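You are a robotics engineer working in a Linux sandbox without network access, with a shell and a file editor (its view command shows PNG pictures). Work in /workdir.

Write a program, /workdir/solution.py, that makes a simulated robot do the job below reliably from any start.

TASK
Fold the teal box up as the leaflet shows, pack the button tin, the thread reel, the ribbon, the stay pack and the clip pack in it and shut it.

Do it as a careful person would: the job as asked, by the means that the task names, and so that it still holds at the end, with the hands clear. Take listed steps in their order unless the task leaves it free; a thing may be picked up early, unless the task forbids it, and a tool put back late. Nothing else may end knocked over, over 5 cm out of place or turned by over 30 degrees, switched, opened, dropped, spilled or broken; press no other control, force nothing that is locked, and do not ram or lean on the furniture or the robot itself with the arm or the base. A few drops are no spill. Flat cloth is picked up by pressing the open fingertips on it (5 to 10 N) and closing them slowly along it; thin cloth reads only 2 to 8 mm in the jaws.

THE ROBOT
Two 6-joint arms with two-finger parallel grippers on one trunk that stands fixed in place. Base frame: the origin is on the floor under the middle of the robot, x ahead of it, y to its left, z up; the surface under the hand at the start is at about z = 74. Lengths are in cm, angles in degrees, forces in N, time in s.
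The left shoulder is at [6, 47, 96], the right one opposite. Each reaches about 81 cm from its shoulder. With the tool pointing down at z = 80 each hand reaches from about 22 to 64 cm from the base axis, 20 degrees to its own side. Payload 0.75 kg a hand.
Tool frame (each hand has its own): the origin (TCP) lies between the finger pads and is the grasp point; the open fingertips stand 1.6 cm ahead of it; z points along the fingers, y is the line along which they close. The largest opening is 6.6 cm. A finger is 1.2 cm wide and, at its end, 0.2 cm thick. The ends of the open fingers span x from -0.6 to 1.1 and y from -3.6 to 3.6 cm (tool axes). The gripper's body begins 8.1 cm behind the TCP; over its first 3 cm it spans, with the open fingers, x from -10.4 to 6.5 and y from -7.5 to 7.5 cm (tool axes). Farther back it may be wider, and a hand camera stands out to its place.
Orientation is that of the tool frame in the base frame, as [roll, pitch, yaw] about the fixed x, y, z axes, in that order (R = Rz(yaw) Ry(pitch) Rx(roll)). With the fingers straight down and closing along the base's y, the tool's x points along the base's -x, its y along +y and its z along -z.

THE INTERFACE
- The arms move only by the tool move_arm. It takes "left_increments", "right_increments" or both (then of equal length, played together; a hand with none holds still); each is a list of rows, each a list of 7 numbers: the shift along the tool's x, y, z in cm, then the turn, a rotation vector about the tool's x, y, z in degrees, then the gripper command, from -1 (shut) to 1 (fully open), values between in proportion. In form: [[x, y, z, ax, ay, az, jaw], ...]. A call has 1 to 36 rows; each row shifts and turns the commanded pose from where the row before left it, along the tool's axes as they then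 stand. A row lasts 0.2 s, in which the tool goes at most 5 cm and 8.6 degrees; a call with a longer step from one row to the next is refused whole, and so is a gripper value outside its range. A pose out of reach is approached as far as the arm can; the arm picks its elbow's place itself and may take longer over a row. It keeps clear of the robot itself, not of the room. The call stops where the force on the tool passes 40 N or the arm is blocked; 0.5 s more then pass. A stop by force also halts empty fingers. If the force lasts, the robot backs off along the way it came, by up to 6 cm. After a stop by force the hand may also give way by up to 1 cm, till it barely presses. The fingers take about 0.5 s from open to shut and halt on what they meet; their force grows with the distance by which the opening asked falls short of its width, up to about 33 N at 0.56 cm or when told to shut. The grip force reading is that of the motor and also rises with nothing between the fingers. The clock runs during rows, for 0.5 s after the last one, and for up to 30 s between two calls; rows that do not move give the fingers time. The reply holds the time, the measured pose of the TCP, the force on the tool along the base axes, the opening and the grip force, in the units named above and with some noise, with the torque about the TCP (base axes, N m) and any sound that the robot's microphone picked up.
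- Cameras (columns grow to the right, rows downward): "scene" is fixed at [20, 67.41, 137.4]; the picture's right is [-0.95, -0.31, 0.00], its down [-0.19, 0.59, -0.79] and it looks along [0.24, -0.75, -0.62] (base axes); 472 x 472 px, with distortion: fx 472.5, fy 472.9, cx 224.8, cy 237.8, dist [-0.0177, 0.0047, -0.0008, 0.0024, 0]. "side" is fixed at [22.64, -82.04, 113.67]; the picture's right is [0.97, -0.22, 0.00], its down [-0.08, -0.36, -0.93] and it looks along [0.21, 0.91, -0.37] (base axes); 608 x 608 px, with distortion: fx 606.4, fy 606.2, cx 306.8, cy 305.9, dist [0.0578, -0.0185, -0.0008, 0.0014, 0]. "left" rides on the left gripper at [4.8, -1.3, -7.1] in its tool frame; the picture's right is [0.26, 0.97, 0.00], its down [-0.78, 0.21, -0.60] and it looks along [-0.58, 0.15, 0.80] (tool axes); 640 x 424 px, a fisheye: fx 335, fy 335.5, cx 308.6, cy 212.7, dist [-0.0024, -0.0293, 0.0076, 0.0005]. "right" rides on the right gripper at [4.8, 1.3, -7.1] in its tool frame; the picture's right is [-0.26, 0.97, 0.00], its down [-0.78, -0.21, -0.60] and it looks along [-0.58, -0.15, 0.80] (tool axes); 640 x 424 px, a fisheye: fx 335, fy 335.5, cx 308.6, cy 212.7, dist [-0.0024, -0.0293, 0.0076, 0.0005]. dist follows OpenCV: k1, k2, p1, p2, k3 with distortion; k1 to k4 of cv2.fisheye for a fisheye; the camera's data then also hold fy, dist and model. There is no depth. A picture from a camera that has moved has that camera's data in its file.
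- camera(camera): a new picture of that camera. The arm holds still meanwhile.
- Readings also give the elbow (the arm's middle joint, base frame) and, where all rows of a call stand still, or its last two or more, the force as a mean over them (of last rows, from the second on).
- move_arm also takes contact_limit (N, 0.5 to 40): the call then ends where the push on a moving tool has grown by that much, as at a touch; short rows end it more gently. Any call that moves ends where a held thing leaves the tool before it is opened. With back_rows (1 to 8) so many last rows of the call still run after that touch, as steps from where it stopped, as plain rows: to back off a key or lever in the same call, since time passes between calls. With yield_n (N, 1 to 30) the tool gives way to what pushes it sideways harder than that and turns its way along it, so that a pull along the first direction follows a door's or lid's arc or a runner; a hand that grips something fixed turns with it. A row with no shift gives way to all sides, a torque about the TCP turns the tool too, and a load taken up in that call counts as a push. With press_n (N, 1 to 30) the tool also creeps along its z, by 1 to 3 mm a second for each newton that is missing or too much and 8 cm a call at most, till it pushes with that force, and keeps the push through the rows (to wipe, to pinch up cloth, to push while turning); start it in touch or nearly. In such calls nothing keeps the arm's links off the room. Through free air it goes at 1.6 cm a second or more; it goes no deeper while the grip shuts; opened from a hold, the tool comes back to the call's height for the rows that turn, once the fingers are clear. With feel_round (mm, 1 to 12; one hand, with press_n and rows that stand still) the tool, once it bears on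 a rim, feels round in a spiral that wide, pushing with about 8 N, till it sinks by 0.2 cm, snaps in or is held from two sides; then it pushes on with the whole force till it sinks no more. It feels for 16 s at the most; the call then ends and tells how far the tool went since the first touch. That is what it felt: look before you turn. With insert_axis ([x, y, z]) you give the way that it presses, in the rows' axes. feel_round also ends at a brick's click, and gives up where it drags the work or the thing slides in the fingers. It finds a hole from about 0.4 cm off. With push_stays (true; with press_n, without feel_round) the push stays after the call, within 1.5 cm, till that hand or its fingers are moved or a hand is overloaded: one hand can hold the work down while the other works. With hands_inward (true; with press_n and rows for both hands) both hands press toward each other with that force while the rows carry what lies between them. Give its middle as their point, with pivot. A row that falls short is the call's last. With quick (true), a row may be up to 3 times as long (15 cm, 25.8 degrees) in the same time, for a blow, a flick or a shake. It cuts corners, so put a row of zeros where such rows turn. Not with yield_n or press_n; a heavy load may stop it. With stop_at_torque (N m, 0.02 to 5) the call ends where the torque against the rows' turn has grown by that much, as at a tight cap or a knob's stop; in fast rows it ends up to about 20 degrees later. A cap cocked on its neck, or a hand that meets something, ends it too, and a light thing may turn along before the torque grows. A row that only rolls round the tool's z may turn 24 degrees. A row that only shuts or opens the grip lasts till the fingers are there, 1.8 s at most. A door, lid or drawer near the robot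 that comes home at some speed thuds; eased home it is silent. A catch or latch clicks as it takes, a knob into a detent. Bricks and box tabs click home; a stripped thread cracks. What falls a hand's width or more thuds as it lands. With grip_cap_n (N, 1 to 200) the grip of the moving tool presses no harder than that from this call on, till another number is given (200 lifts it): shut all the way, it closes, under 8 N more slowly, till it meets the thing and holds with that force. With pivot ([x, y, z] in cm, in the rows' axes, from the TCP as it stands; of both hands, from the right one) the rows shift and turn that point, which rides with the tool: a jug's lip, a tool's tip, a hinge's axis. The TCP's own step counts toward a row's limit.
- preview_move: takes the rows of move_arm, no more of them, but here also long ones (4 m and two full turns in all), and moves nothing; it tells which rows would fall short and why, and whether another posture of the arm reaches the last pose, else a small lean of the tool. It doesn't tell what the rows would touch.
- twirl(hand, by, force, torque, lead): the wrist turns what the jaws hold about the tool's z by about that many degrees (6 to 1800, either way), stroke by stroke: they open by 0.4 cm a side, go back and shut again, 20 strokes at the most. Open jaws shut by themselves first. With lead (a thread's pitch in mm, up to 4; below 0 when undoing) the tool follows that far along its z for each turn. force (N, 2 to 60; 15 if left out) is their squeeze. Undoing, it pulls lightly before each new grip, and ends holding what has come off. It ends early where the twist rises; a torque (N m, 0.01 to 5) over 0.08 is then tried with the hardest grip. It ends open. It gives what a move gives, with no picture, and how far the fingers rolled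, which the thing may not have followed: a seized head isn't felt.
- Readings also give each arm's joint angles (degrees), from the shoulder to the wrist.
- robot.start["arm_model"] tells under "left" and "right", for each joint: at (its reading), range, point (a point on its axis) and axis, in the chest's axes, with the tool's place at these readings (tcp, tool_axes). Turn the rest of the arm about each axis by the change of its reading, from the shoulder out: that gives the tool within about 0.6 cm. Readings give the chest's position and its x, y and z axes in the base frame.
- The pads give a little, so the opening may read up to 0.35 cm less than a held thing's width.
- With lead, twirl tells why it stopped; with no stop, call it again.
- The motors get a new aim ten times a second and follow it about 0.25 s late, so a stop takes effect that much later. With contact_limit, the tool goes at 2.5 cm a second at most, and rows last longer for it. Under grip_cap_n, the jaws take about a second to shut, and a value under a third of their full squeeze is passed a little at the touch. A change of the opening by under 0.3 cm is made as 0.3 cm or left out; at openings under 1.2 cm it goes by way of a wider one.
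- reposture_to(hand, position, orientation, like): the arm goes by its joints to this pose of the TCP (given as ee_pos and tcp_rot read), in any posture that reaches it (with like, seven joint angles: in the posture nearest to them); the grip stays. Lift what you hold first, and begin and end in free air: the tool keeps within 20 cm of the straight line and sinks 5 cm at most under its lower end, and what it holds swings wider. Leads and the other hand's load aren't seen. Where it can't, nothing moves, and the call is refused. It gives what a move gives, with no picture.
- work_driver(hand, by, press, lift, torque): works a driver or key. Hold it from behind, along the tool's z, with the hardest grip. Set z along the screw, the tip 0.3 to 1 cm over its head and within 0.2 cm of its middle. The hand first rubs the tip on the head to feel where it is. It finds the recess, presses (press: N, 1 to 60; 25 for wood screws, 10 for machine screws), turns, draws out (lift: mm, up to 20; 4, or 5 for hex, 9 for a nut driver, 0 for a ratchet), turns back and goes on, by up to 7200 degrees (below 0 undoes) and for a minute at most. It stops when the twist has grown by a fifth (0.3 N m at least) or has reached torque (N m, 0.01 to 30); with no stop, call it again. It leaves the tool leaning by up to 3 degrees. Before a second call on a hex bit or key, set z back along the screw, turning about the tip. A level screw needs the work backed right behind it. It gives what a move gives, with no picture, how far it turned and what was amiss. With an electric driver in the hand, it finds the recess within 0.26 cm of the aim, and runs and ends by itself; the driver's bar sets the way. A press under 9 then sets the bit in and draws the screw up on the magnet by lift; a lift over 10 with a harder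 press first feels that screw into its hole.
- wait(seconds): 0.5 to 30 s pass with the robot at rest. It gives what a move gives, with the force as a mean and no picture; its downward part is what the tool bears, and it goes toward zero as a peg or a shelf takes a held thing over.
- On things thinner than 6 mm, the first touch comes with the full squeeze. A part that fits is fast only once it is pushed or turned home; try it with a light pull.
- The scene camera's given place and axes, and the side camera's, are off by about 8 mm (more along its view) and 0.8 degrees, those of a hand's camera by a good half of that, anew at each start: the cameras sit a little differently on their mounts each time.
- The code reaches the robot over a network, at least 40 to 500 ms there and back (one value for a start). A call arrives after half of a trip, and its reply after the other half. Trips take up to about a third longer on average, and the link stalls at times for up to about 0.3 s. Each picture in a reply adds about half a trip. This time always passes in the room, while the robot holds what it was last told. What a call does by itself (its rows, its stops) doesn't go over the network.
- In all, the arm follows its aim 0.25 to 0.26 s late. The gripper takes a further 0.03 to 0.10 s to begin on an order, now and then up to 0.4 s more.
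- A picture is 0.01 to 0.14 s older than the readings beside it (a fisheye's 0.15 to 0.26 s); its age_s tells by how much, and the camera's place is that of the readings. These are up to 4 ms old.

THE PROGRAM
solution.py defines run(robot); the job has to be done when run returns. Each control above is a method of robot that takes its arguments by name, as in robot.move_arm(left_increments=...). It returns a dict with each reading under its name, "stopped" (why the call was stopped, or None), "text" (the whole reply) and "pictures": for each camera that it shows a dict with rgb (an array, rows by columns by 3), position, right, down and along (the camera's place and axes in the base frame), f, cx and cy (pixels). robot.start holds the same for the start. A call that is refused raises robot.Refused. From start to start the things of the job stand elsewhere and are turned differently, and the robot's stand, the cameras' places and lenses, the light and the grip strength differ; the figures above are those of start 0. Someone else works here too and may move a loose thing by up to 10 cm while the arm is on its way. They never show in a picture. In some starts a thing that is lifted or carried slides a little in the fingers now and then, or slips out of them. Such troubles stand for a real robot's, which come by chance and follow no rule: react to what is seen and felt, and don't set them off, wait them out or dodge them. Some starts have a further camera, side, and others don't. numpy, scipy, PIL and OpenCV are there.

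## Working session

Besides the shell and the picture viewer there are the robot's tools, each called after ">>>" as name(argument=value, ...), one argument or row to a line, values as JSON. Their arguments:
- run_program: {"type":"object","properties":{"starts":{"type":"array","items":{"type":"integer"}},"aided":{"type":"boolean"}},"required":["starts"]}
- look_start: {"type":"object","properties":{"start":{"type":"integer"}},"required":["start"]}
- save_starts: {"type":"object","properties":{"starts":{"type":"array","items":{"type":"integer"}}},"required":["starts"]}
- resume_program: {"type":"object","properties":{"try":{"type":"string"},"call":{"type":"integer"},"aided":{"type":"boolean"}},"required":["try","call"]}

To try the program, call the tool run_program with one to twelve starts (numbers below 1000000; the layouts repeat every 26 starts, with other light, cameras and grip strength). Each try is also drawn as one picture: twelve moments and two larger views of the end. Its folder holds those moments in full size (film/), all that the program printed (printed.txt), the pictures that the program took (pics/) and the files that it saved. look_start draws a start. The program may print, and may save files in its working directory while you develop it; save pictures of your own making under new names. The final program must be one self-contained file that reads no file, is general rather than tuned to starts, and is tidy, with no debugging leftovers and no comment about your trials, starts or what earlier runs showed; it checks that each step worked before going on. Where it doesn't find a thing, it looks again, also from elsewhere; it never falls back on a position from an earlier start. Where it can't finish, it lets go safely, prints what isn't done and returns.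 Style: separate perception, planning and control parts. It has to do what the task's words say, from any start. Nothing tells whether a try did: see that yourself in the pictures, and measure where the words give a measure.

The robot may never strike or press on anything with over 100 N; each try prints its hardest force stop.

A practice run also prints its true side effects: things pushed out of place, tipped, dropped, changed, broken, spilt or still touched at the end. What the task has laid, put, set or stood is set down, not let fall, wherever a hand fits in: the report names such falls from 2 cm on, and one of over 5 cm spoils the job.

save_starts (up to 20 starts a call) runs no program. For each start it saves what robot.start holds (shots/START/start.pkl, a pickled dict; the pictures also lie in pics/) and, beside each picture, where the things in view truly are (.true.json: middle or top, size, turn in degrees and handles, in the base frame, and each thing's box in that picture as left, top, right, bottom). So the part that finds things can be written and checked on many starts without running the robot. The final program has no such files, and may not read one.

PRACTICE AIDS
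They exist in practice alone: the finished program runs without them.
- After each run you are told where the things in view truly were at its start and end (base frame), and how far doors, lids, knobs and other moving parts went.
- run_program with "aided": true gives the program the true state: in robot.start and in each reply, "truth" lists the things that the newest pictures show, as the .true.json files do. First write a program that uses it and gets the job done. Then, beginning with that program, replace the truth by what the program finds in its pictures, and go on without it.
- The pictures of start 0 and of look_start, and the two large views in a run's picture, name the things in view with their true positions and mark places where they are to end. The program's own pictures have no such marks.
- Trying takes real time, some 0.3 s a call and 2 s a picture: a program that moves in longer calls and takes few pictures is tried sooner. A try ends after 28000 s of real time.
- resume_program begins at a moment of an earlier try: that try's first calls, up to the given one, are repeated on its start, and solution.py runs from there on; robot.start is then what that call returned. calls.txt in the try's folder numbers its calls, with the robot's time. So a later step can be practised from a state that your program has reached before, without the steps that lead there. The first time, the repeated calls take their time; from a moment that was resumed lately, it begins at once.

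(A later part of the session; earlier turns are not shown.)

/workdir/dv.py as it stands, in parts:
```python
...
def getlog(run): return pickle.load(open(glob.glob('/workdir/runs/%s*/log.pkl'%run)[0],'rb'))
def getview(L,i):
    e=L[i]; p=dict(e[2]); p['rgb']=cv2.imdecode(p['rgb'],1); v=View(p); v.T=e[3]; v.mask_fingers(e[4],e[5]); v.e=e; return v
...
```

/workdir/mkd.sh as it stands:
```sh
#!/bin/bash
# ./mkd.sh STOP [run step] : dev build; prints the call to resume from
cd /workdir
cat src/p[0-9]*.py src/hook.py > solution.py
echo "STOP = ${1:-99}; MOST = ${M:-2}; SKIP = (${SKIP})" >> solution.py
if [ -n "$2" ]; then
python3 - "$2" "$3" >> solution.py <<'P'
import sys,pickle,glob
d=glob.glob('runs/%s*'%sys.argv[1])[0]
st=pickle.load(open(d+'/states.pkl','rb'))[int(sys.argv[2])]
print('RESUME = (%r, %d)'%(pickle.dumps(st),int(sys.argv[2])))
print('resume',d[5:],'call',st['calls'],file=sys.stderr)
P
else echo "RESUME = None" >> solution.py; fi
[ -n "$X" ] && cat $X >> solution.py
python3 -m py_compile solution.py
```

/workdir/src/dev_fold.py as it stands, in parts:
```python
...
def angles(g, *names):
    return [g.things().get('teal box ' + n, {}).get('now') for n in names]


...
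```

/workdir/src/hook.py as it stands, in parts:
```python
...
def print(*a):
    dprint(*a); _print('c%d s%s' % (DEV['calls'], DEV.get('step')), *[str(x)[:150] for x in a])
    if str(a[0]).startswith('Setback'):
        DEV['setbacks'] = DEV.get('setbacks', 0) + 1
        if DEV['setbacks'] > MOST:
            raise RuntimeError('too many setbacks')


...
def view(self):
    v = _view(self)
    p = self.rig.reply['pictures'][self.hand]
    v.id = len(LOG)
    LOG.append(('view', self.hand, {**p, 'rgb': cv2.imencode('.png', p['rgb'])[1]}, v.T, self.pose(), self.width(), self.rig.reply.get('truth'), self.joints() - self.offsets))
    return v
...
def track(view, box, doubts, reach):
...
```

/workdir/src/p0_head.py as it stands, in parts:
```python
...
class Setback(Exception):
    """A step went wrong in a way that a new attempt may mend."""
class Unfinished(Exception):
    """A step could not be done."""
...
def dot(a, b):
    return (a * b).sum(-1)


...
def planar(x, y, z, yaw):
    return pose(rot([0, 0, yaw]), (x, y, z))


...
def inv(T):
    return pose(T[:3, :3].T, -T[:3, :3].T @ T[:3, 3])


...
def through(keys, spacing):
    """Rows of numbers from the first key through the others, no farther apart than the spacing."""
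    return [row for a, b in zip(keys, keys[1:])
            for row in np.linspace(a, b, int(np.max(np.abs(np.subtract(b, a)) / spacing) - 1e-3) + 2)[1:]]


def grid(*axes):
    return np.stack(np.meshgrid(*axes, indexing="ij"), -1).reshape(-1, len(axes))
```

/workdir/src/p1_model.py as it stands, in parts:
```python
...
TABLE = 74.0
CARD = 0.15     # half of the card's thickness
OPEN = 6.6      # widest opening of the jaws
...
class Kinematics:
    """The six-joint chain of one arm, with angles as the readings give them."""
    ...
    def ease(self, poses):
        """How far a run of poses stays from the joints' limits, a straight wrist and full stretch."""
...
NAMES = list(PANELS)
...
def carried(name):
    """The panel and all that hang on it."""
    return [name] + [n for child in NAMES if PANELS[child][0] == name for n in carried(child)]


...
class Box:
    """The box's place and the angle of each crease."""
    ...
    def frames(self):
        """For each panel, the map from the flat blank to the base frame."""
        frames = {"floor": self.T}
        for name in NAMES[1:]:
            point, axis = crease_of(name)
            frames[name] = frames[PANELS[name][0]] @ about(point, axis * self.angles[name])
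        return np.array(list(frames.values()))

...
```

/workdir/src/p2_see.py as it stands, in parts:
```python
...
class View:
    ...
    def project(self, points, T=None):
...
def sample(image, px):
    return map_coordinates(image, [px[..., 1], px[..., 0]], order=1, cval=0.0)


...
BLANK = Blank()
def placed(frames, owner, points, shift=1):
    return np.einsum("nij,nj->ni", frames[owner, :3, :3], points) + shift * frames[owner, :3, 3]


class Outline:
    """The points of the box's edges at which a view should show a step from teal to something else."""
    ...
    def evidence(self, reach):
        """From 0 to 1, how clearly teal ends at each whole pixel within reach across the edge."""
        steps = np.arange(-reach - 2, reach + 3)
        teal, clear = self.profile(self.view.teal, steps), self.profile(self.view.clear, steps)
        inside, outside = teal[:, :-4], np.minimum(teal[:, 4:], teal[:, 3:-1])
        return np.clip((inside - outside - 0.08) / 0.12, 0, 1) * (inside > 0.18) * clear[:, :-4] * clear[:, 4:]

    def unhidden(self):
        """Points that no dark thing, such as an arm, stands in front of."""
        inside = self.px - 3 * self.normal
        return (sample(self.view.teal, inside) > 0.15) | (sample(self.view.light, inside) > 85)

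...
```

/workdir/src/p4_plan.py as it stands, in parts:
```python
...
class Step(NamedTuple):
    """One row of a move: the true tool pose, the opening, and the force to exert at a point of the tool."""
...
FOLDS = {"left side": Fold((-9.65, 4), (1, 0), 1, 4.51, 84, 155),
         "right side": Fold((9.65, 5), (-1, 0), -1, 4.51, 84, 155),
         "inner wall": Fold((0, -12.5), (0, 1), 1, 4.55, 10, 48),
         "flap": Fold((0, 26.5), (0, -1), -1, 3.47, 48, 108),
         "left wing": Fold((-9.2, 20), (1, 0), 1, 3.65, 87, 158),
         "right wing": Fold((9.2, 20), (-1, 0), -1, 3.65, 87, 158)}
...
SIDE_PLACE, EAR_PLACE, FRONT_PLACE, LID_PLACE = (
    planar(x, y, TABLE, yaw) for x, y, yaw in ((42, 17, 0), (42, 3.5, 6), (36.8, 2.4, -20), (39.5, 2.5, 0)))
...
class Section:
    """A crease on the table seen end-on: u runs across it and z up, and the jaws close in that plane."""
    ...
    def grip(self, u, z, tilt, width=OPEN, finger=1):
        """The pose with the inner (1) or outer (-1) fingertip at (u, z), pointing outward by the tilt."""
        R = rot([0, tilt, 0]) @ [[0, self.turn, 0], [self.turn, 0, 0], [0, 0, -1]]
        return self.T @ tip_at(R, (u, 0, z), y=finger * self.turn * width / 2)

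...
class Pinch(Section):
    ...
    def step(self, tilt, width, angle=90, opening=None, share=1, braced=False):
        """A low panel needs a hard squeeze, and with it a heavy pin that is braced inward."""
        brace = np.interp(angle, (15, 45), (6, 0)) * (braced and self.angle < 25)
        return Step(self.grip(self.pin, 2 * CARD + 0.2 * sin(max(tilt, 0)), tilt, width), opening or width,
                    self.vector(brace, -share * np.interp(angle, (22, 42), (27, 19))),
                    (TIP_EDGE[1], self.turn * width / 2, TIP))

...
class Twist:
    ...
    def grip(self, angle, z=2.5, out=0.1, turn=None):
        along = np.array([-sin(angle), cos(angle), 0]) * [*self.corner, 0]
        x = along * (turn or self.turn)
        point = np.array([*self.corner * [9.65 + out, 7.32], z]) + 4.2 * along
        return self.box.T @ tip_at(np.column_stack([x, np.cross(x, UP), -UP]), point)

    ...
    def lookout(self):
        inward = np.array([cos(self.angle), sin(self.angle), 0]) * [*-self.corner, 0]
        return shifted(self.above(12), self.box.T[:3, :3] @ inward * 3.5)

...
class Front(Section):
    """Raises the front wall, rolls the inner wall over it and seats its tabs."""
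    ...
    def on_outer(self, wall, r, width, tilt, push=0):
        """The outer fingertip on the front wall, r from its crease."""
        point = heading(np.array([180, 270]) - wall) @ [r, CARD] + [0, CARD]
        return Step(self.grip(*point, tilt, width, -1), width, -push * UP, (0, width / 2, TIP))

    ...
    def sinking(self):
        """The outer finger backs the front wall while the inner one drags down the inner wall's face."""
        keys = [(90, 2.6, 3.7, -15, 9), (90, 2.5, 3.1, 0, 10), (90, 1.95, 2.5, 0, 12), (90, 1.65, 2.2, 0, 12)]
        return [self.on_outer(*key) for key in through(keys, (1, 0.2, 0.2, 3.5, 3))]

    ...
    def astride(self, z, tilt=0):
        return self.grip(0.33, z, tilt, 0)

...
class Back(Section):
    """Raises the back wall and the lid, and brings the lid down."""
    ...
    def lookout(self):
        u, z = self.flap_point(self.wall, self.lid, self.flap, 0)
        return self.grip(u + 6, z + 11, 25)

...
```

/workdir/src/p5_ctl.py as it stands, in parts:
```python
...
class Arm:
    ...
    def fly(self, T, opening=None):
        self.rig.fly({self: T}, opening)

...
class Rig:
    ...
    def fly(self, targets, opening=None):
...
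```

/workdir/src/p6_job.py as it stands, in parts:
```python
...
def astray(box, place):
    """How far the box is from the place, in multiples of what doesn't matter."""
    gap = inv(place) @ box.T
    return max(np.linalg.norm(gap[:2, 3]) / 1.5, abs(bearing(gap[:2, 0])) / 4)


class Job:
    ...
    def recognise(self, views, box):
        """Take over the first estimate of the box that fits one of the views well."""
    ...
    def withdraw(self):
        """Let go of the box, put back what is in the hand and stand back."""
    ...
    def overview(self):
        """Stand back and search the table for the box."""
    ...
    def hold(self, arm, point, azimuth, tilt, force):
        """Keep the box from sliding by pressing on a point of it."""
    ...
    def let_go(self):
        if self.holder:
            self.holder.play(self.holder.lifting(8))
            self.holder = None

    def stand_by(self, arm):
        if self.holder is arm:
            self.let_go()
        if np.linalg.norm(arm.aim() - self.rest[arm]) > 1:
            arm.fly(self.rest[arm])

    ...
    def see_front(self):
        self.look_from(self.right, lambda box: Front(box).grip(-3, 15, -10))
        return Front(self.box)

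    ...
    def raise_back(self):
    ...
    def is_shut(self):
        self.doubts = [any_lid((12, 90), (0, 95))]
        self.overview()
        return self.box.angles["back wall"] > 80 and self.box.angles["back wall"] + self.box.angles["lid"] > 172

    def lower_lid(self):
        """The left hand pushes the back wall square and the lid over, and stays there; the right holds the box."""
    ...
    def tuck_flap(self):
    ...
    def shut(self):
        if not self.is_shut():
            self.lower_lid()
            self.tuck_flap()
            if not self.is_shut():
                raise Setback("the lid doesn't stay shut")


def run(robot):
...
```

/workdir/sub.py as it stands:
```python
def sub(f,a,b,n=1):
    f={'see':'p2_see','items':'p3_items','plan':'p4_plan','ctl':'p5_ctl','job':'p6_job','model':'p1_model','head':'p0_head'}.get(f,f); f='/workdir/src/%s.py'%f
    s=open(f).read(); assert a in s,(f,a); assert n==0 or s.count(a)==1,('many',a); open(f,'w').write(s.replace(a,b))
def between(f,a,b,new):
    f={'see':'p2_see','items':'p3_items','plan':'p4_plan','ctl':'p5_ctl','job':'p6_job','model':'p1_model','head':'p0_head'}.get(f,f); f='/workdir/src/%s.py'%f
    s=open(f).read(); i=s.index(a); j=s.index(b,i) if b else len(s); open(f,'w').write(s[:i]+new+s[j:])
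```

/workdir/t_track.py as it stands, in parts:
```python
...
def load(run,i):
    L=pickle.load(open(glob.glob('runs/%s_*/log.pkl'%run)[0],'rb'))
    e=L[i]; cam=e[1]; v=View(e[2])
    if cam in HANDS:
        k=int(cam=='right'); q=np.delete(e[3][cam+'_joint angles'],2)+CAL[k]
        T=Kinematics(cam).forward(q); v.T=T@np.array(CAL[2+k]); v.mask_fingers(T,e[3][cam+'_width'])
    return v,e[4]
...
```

View /workdir/v/t.png

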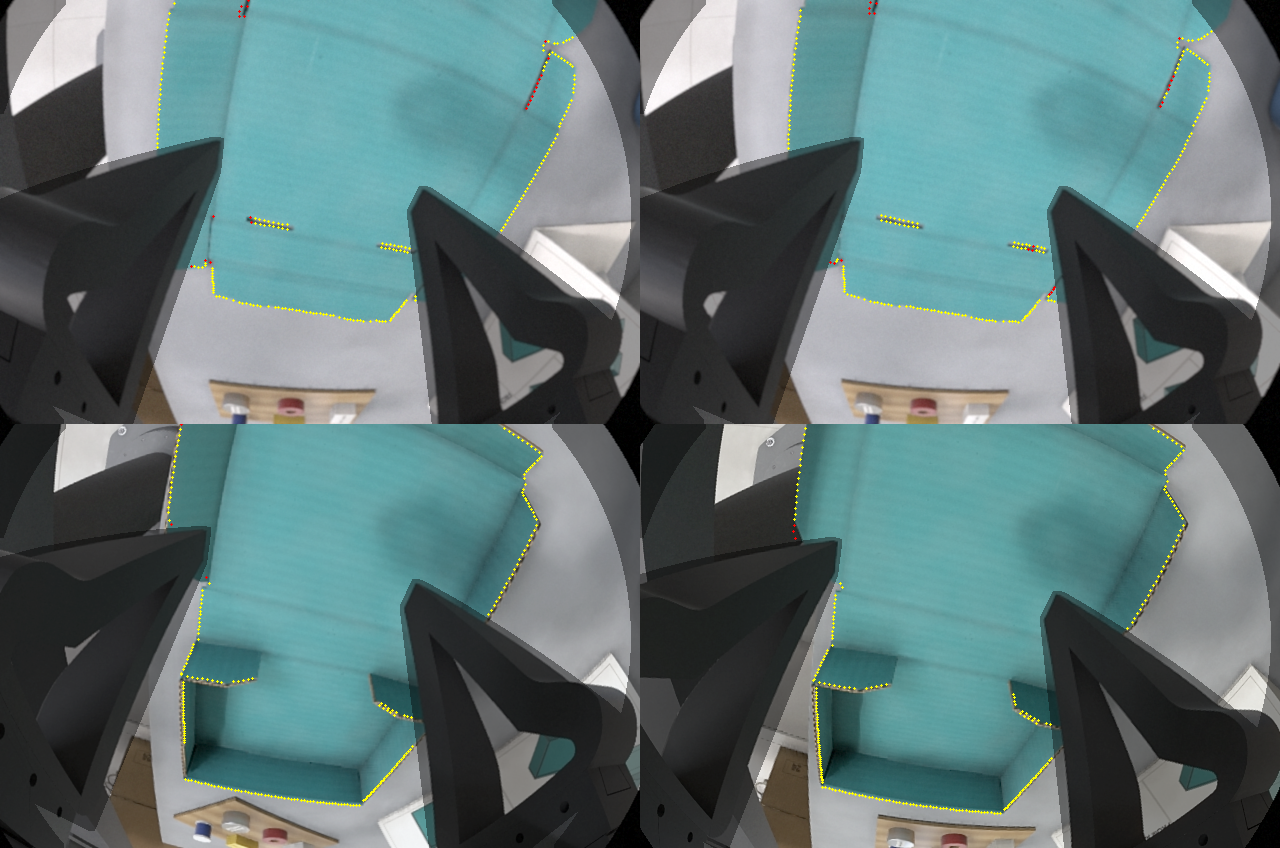

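```bash
cd /workdir && cat > t_look.py <<'E'
exec(open('/workdir/dv.py').read()); exec(open('src/p4_plan.py').read())
L=getlog('066_start17')
V={}
for i,e in enumerate(L):
    if e[0]=='view' and e[1] not in V and e[5]>6.4: V[e[1]]=(getview(L,i),inv(e[4])@e[3])
def state(name):
    a=dict.fromkeys(NAMES[1:],0.0); T=SIDE_PLACE
    if name=='right side': a.update({'left side':86})
    if name not in('left side','right side'):
        a.update({n:86 for n in a if 'side' in n or 'ear' in n}); T=FRONT_PLACE
        if name!='inner wall': a.update({'front wall':90,'wall top':83,'inner wall':97}); T=LID_PLACE
        if 'wing' in name: a['flap']=56
        if name=='left wing': a['right wing']=88
    return Box(T,a)
for name,fold in FOLDS.items():
    hand='right' if name=='inner wall' else 'left'; v,mount=V[hand]; kin=Kinematics(hand); box=state(name); res=[]
    A=[0,12,24,36,48,60,72,84,96] if name!='inner wall' else [0,8,16,24]
    for u,z,tilt in [(9,11,0)]+[(u,z,t) for u in (3,6,9) for z in (8,11) for t in (12,22,32)]:
        T=Section(box,*fold[:3]).grip(u,z,tilt); v.T=T@mount
        O=[Outline(v,Box(box.T,{**box.angles,name:a}),carried(name)) for a in A]
        def diff(o,p):
            if not len(p.px) or not len(o.px): return 0
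            d=o.px[:,None]-p.px[None]; n=np.abs(dot(d,p.normal[None])); r=np.linalg.norm(d,axis=-1)
            return np.sum(~((n<2.5)&(r<7)).any(1))
        worst=min((diff(O[i],O[j]),A[i],A[j]) for i in range(len(A)) for j in range(len(A)) if abs(i-j)>=2)
        near=min((diff(O[i],O[j]),A[i],A[j]) for i in range(len(A)) for j in range(len(A)) if abs(i-j)==1)
        res.append('%d,%d,%d: %d/%d n%d e%.0f'%(u,z,tilt,worst[0],near[0],len(Outline(v,box).px),kin.ease([T])))
    print(name); print('  '+' | '.join(res))
E
python3 t_look.py
```

```text
left side
  9,11,0: 0/0 n222 e50 | 3,8,12: 0/0 n180 e49 | 3,8,22: 18/10 n158 e44 | 3,8,32: 0/0 n160 e38 | 3,11,12: 0/0 n194 e52 | 3,11,22: 14/8 n171 e46 | 3,11,32: 0/0 n158 e35 | 6,8,12: 0/0 n168 e45 | 6,8,22: 14/10 n164 e40 | 6,8,32: 15/10 n158 e34 | 6,11,12: 0/0 n204 e48 | 6,11,22: 0/0 n183 e43 | 6,11,32: 13/8 n165 e31 | 9,8,12: 7/5 n178 e42 | 9,8,22: 10/10 n160 e36 | 9,8,32: 14/8 n167 e29 | 9,11,12: 7/5 n201 e44 | 9,11,22: 11/8 n207 e38 | 9,11,32: 10/5 n183 e27
right side
  9,11,0: 15/10 n195 e40 | 3,8,12: 0/0 n120 e36 | 3,8,22: 20/12 n108 e41 | 3,8,32: 13/12 n103 e35 | 3,11,12: 0/0 n114 e38 | 3,11,22: 16/8 n104 e43 | 3,11,32: 13/9 n96 e43 | 6,8,12: 13/12 n149 e40 | 6,8,22: 17/10 n138 e44 | 6,8,32: 13/11 n120 e33 | 6,11,12: 11/8 n151 e43 | 6,11,22: 12/11 n124 e47 | 6,11,32: 12/7 n107 e41 | 9,8,12: 16/10 n181 e44 | 9,8,22: 19/11 n152 e46 | 9,8,32: 12/8 n152 e33 | 9,11,12: 12/7 n184 e47 | 9,11,22: 14/7 n160 e51 | 9,11,32: 12/8 n138 e41
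inner wall
  9,11,0: 38/4 n127 e32 | 3,8,12: 40/8 n59 e33 | 3,8,22: 42/7 n54 e25 | 3,8,32: 42/9 n48 e11 | 3,11,12: 11/5 n64 e35 | 3,11,22: 21/6 n58 e26 | 3,11,32: 37/6 n51 e9 | 6,8,12: 48/15 n96 e27 | 6,8,22: 46/39 n94 e13 | 6,8,32: 44/40 n82 e-61 | 6,11,12: 44/6 n96 e29 | 6,11,22: 43/6 n84 e11 | 6,11,32: 42/8 n62 e-61 | 9,8,12: 42/38 n132 e17 | 9,8,22: 49/44 n123 e-60 | 9,8,32: 47/42 n115 e-64 | 9,11,12: 48/14 n137 e14 | 9,11,22: 47/32 n125 e-61 | 9,11,32: 44/39 n98 e-64
flap
  9,11,0: 9/4 n111 e50 | 3,8,12: 0/0 n65 e49 | 3,8,22: 8/5 n60 e45 | 3,8,32: 9/6 n46 e40 | 3,11,12: 0/0 n73 e52 | 3,11,22: 7/4 n48 e48 | 3,11,32: 5/4 n39 e41 | 6,8,12: 8/6 n83 e46 | 6,8,22: 7/5 n71 e42 | 6,8,32: 8/5 n65 e37 | 6,11,12: 8/4 n93 e49 | 6,11,22: 8/4 n68 e45 | 6,11,32: 7/4 n57 e38 | 9,8,12: 9/5 n98 e43 | 9,8,22: 8/5 n88 e39 | 9,8,32: 7/4 n76 e33 | 9,11,12: 6/4 n101 e46 | 9,11,22: 6/3 n90 e41 | 9,11,32: 7/3 n77 e34
left wing
  9,11,0: 0/0 n239 e54 | 3,8,12: 0/0 n141 e53 | 3,8,22: 12/0 n120 e48 | 3,8,32: 0/0 n154 e42 | 3,11,12: 0/0 n208 e56 | 3,11,22: 7/0 n166 e48 | 3,11,32: 0/0 n180 e38 | 6,8,12: 0/0 n196 e49 | 6,8,22: 11/0 n174 e44 | 6,8,32: 11/0 n160 e38 | 6,11,12: 0/0 n241 e52 | 6,11,22: 0/0 n235 e46 | 6,11,32: 6/0 n201 e35 | 9,8,12: 3/0 n243 e46 | 9,8,22: 6/0 n207 e40 | 9,8,32: 10/0 n179 e34 | 9,11,12: 5/0 n270 e49 | 9,11,22: 8/0 n264 e42 | 9,11,32: 0/0 n235 e31
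right wing
  9,11,0: 7/0 n211 e45 | 3,8,12: 0/0 n146 e40 | 3,8,22: 12/0 n146 e45 | 3,8,32: 12/4 n145 e32 | 3,11,12: 0/0 n154 e43 | 3,11,22: 7/0 n137 e48 | 3,11,32: 9/0 n110 e40 | 6,8,12: 11/1 n169 e44 | 6,8,22: 10/0 n158 e45 | 6,8,32: 11/0 n169 e32 | 6,11,12: 9/0 n176 e47 | 6,11,22: 10/0 n165 e52 | 6,11,32: 5/0 n153 e39 | 9,8,12: 10/0 n189 e48 | 9,8,22: 11/0 n173 e43 | 9,8,32: 7/0 n176 e32 | 9,11,12: 0/0 n199 e51 | 9,11,22: 6/0 n183 e52 | 9,11,32: 9/0 n173 e40
```

```bash
cd /workdir && cat > exp/xa.py <<'E'
def likeliest_fold(view, box, choices):
    closeness = 1 - 0.06 * np.abs(np.arange(-5, 6))
    def score(choice):
        outline = Outline(view, Box(box.T, {**box.angles, **choice}))
        return (((outline.evidence(5) * closeness).max(1) - 0.35 * outline.unhidden()).sum()
                - 0.02 * sum(abs(angle - box.angles[name]) for name, angle in choice.items()))
    return max(choices, key=score)
E
cat > exp/xb.py <<'E'
def likeliest_fold(view, box, choices):
    names = {n for name in choices[0] for n in carried(name)}
    closeness = 1 - 0.06 * np.abs(np.arange(-5, 6))
    own = np.isin(BLANK.spot_owner, [NAMES.index(n) for n in names])
    bare = view.clear * (view.teal < 0.12) * (view.light > 85)
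    def score(choice):
        b = Box(box.T, {**box.angles, **choice})
        outline = Outline(view, b, names)
        spots = view.project(placed(b.frames(), BLANK.spot_owner[own], BLANK.spots[own]))
        return (((outline.evidence(5) * closeness).max(1) - 0.35 * outline.unhidden()).sum() - 2*sample(bare, spots).sum()
                - 0.02 * sum(abs(angle - box.angles[name]) for name, angle in choice.items()))
    return max(choices, key=score)
E
cat > exp/xfix.py <<'E'
def any_lid(walls, lids):
    return [{"back wall": wall, "lid": lid}
            for wall, lid in grid(np.arange(walls[0], walls[1] + 1, 6.0), np.arange(lids[0], lids[1] + 1, 2.5))]
def fix(doubts,b):
    if 'lid' in doubts[0][0] and len(doubts[0])>400: return [any_lid((0,90),(0,95))]
    return doubts
E
cat exp/xfix.py >> exp/xa.py; cat exp/xfix.py >> exp/xb.py
export OMP_NUM_THREADS=1 OPENBLAS_NUM_THREADS=1
(N='wall' X=exp/xa.py timeout 560 python3 t_fold.py a 066_start18 066_start19 > v/a.txt 2>&1 &  N='wall' X=exp/xb.py timeout 560 python3 t_fold.py b 066_start18 066_start19 > v/b.txt 2>&1; wait); cat v/a.txt v/b.txt
cat > t_cmp.py <<'E'
import pickle,sys
R=[pickle.load(open('v/reg_%s.pkl'%t,'rb')) for t in sys.argv[1:]]
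f=lambda d:','.join('%.0f'%x for x in d.values())
for k in R[0]:
    n,tr,old=R[0][k][:3]
    if max(abs(r[k][3][m]-old[m]) for r in R for m in n)>5: print(k[0][-7:],k[1],n[0][:5],'true',f(tr),'old',f(old),*['| %s %d/%d %.0fs'%(f(r[k][3]),*r[k][4:]) for r in R])
E
python3 t_cmp.py a b
```

```text
inner wall       n  8  >6: old  0 new  0  >15: old  0 new  0  t 0.5
front wall       n  5  >6: old  1 new  1  >15: old  1 new  1  t 6.4
back wall        n 11  >6: old  3 new  0  >15: old  3 new  0  t 13.3
inner wall       n  8  >6: old  0 new  0  >15: old  0 new  0  t 0.4
front wall       n  5  >6: old  1 new  1  >15: old  1 new  1  t 3.2
back wall        n 11  >6: old  3 new  0  >15: old  3 new  0  t 8.4
start18 644 back  true  old 88,83 | 84,90 80/22 10s | 87,84 77/24 6s
start18 651 back  true  old 91,92 | 90,92 111/33 13s | 72,18 99/18 7s
start18 676 back  true  old 87,84 | 9,-2 77/0 10s | 2,4 77/1 6s
start18 683 back  true  old 85,94 | 42,55 91/19 3s | 42,55 91/19 1s
start18 707 back  true  old 84,92 | 3,1 77/0 12s | 3,1 77/0 6s
start18 726 back  true 6,-3 old 95,84 | 4,-0 299/49 25s | 4,-0 299/49 14s
start18 738 back  true  old 84,92 | 3,2 78/0 12s | 3,2 78/0 6s
start18 745 back  true  old 91,90 | 90,91 96/31 15s | 36,62 78/15 7s
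start18 758 back  true 6,-3 old 94,88 | 4,-0 297/48 21s | 4,-0 297/48 14s
start18 766 back  true 6,-3 old 95,84 | 3,0 300/48 20s | 3,0 300/48 16s
start19 644 back  true  old 33,-4 | 27,-1 87/0 11s | 29,1 87/0 6s
start19 678 back  true  old 91,88 | 88,95 167/11 18s | 87,92 130/9 13s
```

```bash
cd /workdir && export OMP_NUM_THREADS=1 OPENBLAS_NUM_THREADS=1
(X=exp/xb.py timeout 570 python3 t_fold.py a 066_start13 066_start16 066_start48 > v/a.txt 2>&1 &  X=exp/xb.py timeout 570 python3 t_fold.py b 063_start12 063_start10 063_start22 > v/b.txt 2>&1; wait); cat v/a.txt v/b.txt; python3 t_cmp.py a; python3 t_cmp.py b
```

```text
left side        n 18  >6: old  4 new  4  >15: old  0 new  0  t 0.7
right side       n 23  >6: old  0 new  0  >15: old  0 new  0  t 0.7
right back ear   n  6  >6: old  0 new  0  >15: old  0 new  0  t 0.5
left back ear    n  6  >6: old  0 new  0  >15: old  0 new  0  t 0.5
left front ear   n  6  >6: old  0 new  0  >15: old  0 new  0  t 0.5
right front ear  n  6  >6: old  0 new  0  >15: old  0 new  0  t 0.4
inner wall       n 14  >6: old  0 new  0  >15: old  0 new  0  t 0.4
front wall       n  9  >6: old  3 new  3  >15: old  1 new  2  t 3.3
flap             n 13  >6: old  0 new  0  >15: old  0 new  0  t 0.4
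right wing       n 15  >6: old  2 new  2  >15: old  0 new  0  t 0.5
left wing        n 20  >6: old  8 new  8  >15: old  6 new  6  t 0.6
back wall        n  6  >6: old  0 new  0  >15: old  0 new  0  t 2.1
left side        n 17  >6: old  0 new  0  >15: old  0 new  0  t 0.7
right side       n 16  >6: old  1 new  1  >15: old  0 new  0  t 0.6
right back ear   n  6  >6: old  0 new  0  >15: old  0 new  0  t 0.5
left back ear    n  6  >6: old  0 new  0  >15: old  0 new  0  t 0.5
left front ear   n  6  >6: old  0 new  0  >15: old  0 new  0  t 0.4
right front ear  n  6  >6: old  0 new  0  >15: old  0 new  0  t 0.5
inner wall       n  8  >6: old  1 new  1  >15: old  0 new  0  t 0.4
front wall       n  6  >6: old  0 new  0  >15: old  0 new  0  t 2.9
flap             n 13  >6: old  0 new  0  >15: old  0 new  0  t 0.5
right wing       n 14  >6: old  3 new  3  >15: old  1 new  1  t 0.6
left wing        n 16  >6: old  5 new  5  >15: old  0 new  0  t 0.6
back wall        n  6  >6: old  0 new  0  >15: old  0 new  0  t 0.3
start13 84 left  true 87,-20,-20 old 88,-12,-12 | 87,-24,-24 201/15 1s
start13 626 back  true  old 27,3 | 29,-3 91/2 7s
start48 84 left  true 86,-13,-14 old 87,-8,-8 | 87,-20,-20 197/21 1s
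start48 307 front true 51,50,56 old 40,50,75 | 32,55,82 294/38 4s
start48 588 back  true  old 33,-4 | 21,5 89/2 7s
start12 85 left  true 86,-10,-10 old 88,0,0 | 87,-16,-16 146/11 1s
start12 638 back  true 90,60 old 92,59 | 93,75 105/9 0s
start12 651 back  true 92 old 90,65 | 90,60 87/5 9s
start10 550 back  true  old 46,12 | 41,19 246/5 12s
start10 575 back  true 92 old 86,78 | 86,88 84/0 8s
start10 606 back  true 87,95 old 90,70 | 90,63 80/1 0s
start10 619 back  true 95 old 86,88 | 89,95 80/0 7s
start10 663 back  true 95 old 88,73 | 88,82 83/2 7s
start22 76 left  true 86,-15,-15 old 86,-23,-23 | 86,-16,-16 165/10 1s
start22 430 back  true  old 4,25 | 9,18 205/7 3s
start22 462 back  true 20 old 48,3 | 2,18 25/200 1s
start22 626 back  true  old 37,26 | 42,20 222/4 9s
start22 651 back  true 93 old 88,93 | 88,78 88/2 7s
```

```bash
cd /workdir && cp -r src src_bak_066
python3 - <<'E'
from sub import sub, between
sub('plan','''    """Where an edge panel is pinched, the angle that it has to keep, and how far it is bent for that."""''','''    """Where an edge panel is pinched, the angle that it has to keep, how far it is bent for that, and its lookout."""''')
sub('plan','''    top: float


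FOLDS''','''    top: float
    lookout: tuple = (6, 8, 22)


FOLDS''')
sub('plan','4.55, 10, 48)','4.55, 10, 48, (9, 11, 0))')
sub('plan','3.47, 48, 108)','3.47, 48, 108, (9, 11, 0))')
between('plan','# Places for the box','# Points of the table','''# Places for the box at which the hands reach its sides, its nearest ear, its front, its lid and its nearer wing.
SIDE_PLACE, EAR_PLACE, FRONT_PLACE, LID_PLACE, WING_PLACE = (
    planar(x, y, TABLE, yaw) for x, y, yaw in ((42, 17, 0), (42, 3.5, 6), (36.8, 2.4, -20), (39.5, 2.5, 0), (41, 2.5, 0)))

''')
sub('plan','''        if bend > 70:
            keys = [(wall - 25, 3.2, OPEN, -25), (90, 3.2, OPEN, -25), (90, 3.2, 4.4, -25), (90, 2.6, 3.7, -15)]''','''        if bend > 70:
            keys = [(wall - 25, 3.4, OPEN, -25), (90, 3.7, OPEN, -25), (90, 3.7, 4.3, -25), (90, 2.6, 3.7, -15)]''')
between('plan','    def sinking(self):','    def astride(','''    def sinking(self):
        """The outer finger backs the front wall while the inner one drags down the inner wall's face, to its edge."""
        keys = [(90, 2.6, 3.7, -15, 9), (90, 2.4, 3.3, 0, 9), (90, 1.2, 3.4, 0, 8), (90, 0.65, 3.4, 0, 6)]
        return [self.on_outer(*key) for key in through(keys, (1, 0.25, 0.2, 3.5, 3))]

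    def clamping(self, z):
        """Shutting the jaws swings the inner wall upright; they rise a little, so as not to jam its tabs on the floor."""
        widths = (3.4, 3.1, 2.8, 2.4, 2.0, 1.6, 1.3, 1.0, 1.0, 1.0)
        return [Step(self.grip(w - CARD, z + 0.03 * i, -0.5 * i, w), w * (w > 1.5)) for i, w in enumerate(widths)]

''')
sub('job','''        if height > 3:''','''        if height > 2.2:''')
sub('job','front.clamping(height)','front.clamping(max(height, 0.7))')
sub('job','.grip(9, 11, 0))','.grip(*fold.lookout))')
sub('job','''[(f"fold in the lid's {name}", LID_PLACE, self.fold_panel, name)
                   for name in ("flap", "right wing", "left wing")]''','''[(f"fold in the lid's {name}", place, self.fold_panel, name)
                   for name, place in (("flap", LID_PLACE), ("right wing", LID_PLACE), ("left wing", WING_PLACE))]''')
between('job','    def attempt(','    # Seeing the box','''    def attempt(self, place, step, *arguments):
        self.doubts = []
        for attempt in range(ATTEMPTS):
            try:
                self.place = None
                if attempt:
                    self.overview()
                if place is not None:
                    self.bring(place, 1 if attempt else 1.5)
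                return step(*arguments)
            except Setback as why:
                print(f"Setback: {why}")
        raise Unfinished(f"{ATTEMPTS} attempts came to nothing")

''')
sub('job','''def any_angle(''','''ATTEMPTS = 8


def any_angle(''')
sub('job','''    def drag(self, place):''','''    def bring(self, place, leeway):
        if astray(self.box, place) > leeway:
            (self.drag if self.box.angles["inner wall"] > 80 else self.slide)(place)
        self.place = place

    def drag(self, place):''')
E
cat src/p3_items.py; sed -n '/def raise_back/,/# Packing/p' src/p6_job.py | head -3
```

```text
# ---------------------------------------------------------------- perception: the trims

class TrimSearch:
    """Finds a trim in a view by the colour of its top and the steps in colour along its rims."""

    def __init__(self, view, trim):
        self.view, self.trim = view, trim
        red, green, blue = cv2.split(np.log(cv2.GaussianBlur(view.rgb, (0, 0), 1) + 4))
        tint = np.array([(red + green + blue) / 3, red - green, green - blue])
        plain = (view.clear > 0) & (np.abs(tint[1:]).max(0) < 0.2) & (view.light > 50)
        self.tint = tint - np.median(tint[:, plain], axis=1)[:, None, None]
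        self.likeness = np.prod([np.clip(np.minimum(layer - low, high - layer) / 0.1 + 0.5, 0, 1)
                                 for layer, (low, high) in zip(self.tint, trim.tint)], axis=0)

    def pixels(self, places, points):
        """Where points of the trim show, for each of its places (x, y, z, yaw)."""
        c, s = cos(places[:, 3:]), sin(places[:, 3:])
        x, y, z = points.T
        return self.view.project(np.stack([c * x - s * y, s * x + c * y, z + 0 * c], -1) + places[:, None, :3])

    def steps(self, places, points, out, margin):
        """From 0 to 1, how much the colour changes across each point of a rim, and whether it shows."""
        inside, outside = (self.pixels(places, points + k * margin * out) for k in (-1, 1))
        change = np.linalg.norm([sample(layer, inside) - sample(layer, outside) for layer in self.tint], axis=0)
        return change / (change + 0.15), sample(self.view.clear, outside) * sample(self.view.clear, inside)

    def scores(self, places, margin):
        points, out = self.trim.rim()
        top, shows = self.steps(places, points, out, margin)
        foot, foot_shows = self.steps(places, points * [1, 1, 0], out, margin)
        eye = self.view.T[:2, 3] - places[:, :2]
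        facing = cos(bearing(eye.T)[:, None] - places[:, 3:] - bearing(out.T))
        foot_shows *= (facing - 0.2) * np.hypot(*eye.T)[:, None] > self.trim.length / 2
        colour = sample(self.likeness, self.pixels(places, points - 0.4 * out))
        count = np.maximum(shows.sum(1), 18)
        return (dot(top, shows) + dot(foot, foot_shows)) / (count + foot_shows.sum(1)) * dot(colour, shows) / count

    def find(self, middle, reach):
        """The trim's pose within reach of a point on what it stands on, and from 0 to 1 how well it fits."""
        places = grid(*[np.arange(-reach, reach, 0.4)] * 2, [0], [0]) + [*middle, 0]
        inner = self.trim.rim()[0][::4] * [0.5, 0.5, 1]
        places = places[sample(self.likeness * self.view.clear, self.pixels(places, inner)).mean(1) > 0.4]
        if not len(places):
            return None, 0
        turns = np.array([0] if self.trim.round else [-2, -1, 0, 1, 2])
        places = np.concatenate([places + [0, 0, 0, yaw] for yaw in range(0, 1 if self.trim.round else 180, 15)])
        best = places[self.scores(places, 0.35).argmax()]
        for step, margin in ((0.16, 0.2), (0.08, 0.1), (0.04, 0.07)):
            sight = best[:3] + self.trim.height * UP - self.view.T[:3, 3]
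            moves = step * grid(*[np.arange(-2, 3)] * 2, 2.5 * np.arange(-2, 3), 25 * turns)
            places = best + moves + np.outer(moves[:, 2], [*sight[:2] / sight[2], 0, 0])
            best = places[(self.scores(places, margin) - 0.015 * (places[:, 2] - middle[2]) ** 2).argmax()]
        return planar(*best), self.scores(best[None], 0.2)[0]


def find_trims(view, middle, reach):
    """The poses of the trims that a view shows; of two in one place, the better fit counts."""
    fits = {name: TrimSearch(view, trim).find(middle, reach) for name, trim in TRIMS.items()}
    found = {}
    for name, (T, score) in sorted(fits.items(), key=lambda fit: -fit[1][1]):
        if (score > 0.54 and abs(T[2, 3] - middle[2]) < 1.05
                and all(np.linalg.norm((T - other)[:2, 3]) > 2.3 for other in found.values())):
            found[name] = T
    return found
    def raise_back(self):
        arm = self.left
        self.stand_by(arm)
```

```bash
cd /workdir && python3 - <<'E'
from sub import sub, between
between('job','    def recognise(','    def withdraw(','''    def recognise(self, views, box, doubts):
        """Take over the first estimate of the box that fits one of the views well."""
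        for reach in (2, 5):
            for view in views:
                seen, found, missed = track(view, box, doubts, reach)
                if found > max(35, 2.3 * missed):
                    self.box = seen
                    return True
        return False

    def look(self, *arms, doubts=()):
        if not any(self.recognise([arm.view()], self.box, doubts) for arm in arms):
            raise Setback("the box doesn't look as expected")
        if self.place is not None and astray(self.box, self.place) > 3:
            raise Setback("the box has left its place")

    def look_from(self, arm, lookout, doubts=()):
        """Look from the pose that the lookout gives for the box, and again if the box was elsewhere."""
        for _ in range(3):
            T = lookout(self.box)
            arm.fly(T, OPEN)
            self.look(arm, doubts=doubts)
            if np.linalg.norm(lookout(self.box)[:3, 3] - T[:3, 3]) < 3:
                return
        raise Setback("the box keeps moving")

''')
sub('job','self.recognise(views, box):','self.recognise(views, box, self.doubts):',0)
sub('job','.grip(*fold.lookout))','.grip(*fold.lookout), self.doubts)')
sub('job','160).lookout())','160).lookout(), self.doubts)')
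sub('job','''    def see_front(self):
        self.look_from(self.right, lambda box: Front(box).grip(-3, 15, -10))''','''    def see_front(self, doubts=()):
        self.look_from(self.right, lambda box: Front(box).grip(-3, 15, -10), doubts)''')
sub('job','''            front = self.see_front()
            if front.wall >= 25''','''            front = self.see_front(self.doubts)
            if front.wall >= 25''')
sub('job','''        front = self.see_front()
        self.doubts, steps''','''        front = self.see_front(self.doubts)
        self.doubts, steps''')
between('job','    def raise_back(self):','            self.box.angles.update({"back wall": 27','''    def raise_back(self, spot=(0, -1.5)):
        """The left hand lifts the lid and the back wall while the right one holds a free spot of the floor down."""
        arm = self.left
        self.stand_by(arm)
        self.see_front()
        self.hold(self.right, (*spot, 2 * CARD), 90, 25, 18)
        self.doubts = [any_lid((0, 72), (0, 35))]
        for _ in range(4):
            self.look_from(arm, lambda box: Back(box).lookout(), self.doubts)
            back = Back(self.box)
            if back.is_raised():
                return self.let_go()
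''')
sub('plan','''    def flap_point(''','''    def is_raised(self):
        """Whether a finger fits under the lid's end."""
        return self.wall >= 12 and self.wall + self.lid >= 20

    def flap_point(''')
sub('model','''    def brim(self):''','''    def is_shut(self):
        return self.angles["back wall"] > 80 and self.angles["back wall"] + self.angles["lid"] > 173

    def brim(self):''')
between('job','    def is_shut(self):','    def lower_lid','')
sub('job','''        self.see_front()
        self.hold(right, (0, -7.35, 4.78), 95, 55, 16)
        self.look_from(left, lambda box: Back(box).lookout())
''','''        self.see_front()
        self.hold(right, (0, -7.35, 4.78), 95, 55, 16)
        wall, lid = self.box.angles["back wall"], self.box.angles["lid"]
        self.look_from(left, lambda box: Back(box).lookout(), [any_lid((wall - 18, wall + 18), (lid - 15, lid + 15))])
''')
between('job','''        self.doubts, doubts = [any_lid((90''','''        back = Back(self.box)
        start, *steps = back.tucking''','''        self.see_front([any_lid((90, 90), (45, 95))])
''')
between('job','    def shut(self):','\n\ndef run(','''    def shut(self):
        if self.box.is_shut():
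            return
        self.bring(LID_PLACE, 2)
        if not Back(self.box).is_raised():
            self.raise_back((0, 2.6))
        self.doubts = [any_lid((0, 90), (0, 95))]
        self.lower_lid()
        self.tuck_flap()
        self.overview()
        if not self.box.is_shut():
            raise Setback("the lid doesn't stay shut")
''')
sub('job','''        self.doubts = []        # sets of angles that the creases of the present step may have''','''        self.doubts = []        # sets of angles at which the present step may leave its creases''')
E
python3 - <<'E'
exec(open('/workdir/dv.py').read()); exec(open('/workdir/src/p4_plan.py').read())
b=Box(LID_PLACE)
for w,l in ((12,8),(20,0),(15,5),(26,0)):
    b.angles.update({'back wall':w,'lid':l,'flap':56}); print(w,l,Back(b).flap_point(w,l,56,0))
E
M=8 ./mkd.sh 99
```

```text
12 8 [17.88  5.99]
20 0 [17.7   6.59]
15 5 [17.82  6.22]
26 0 [16.93  8.41]
```

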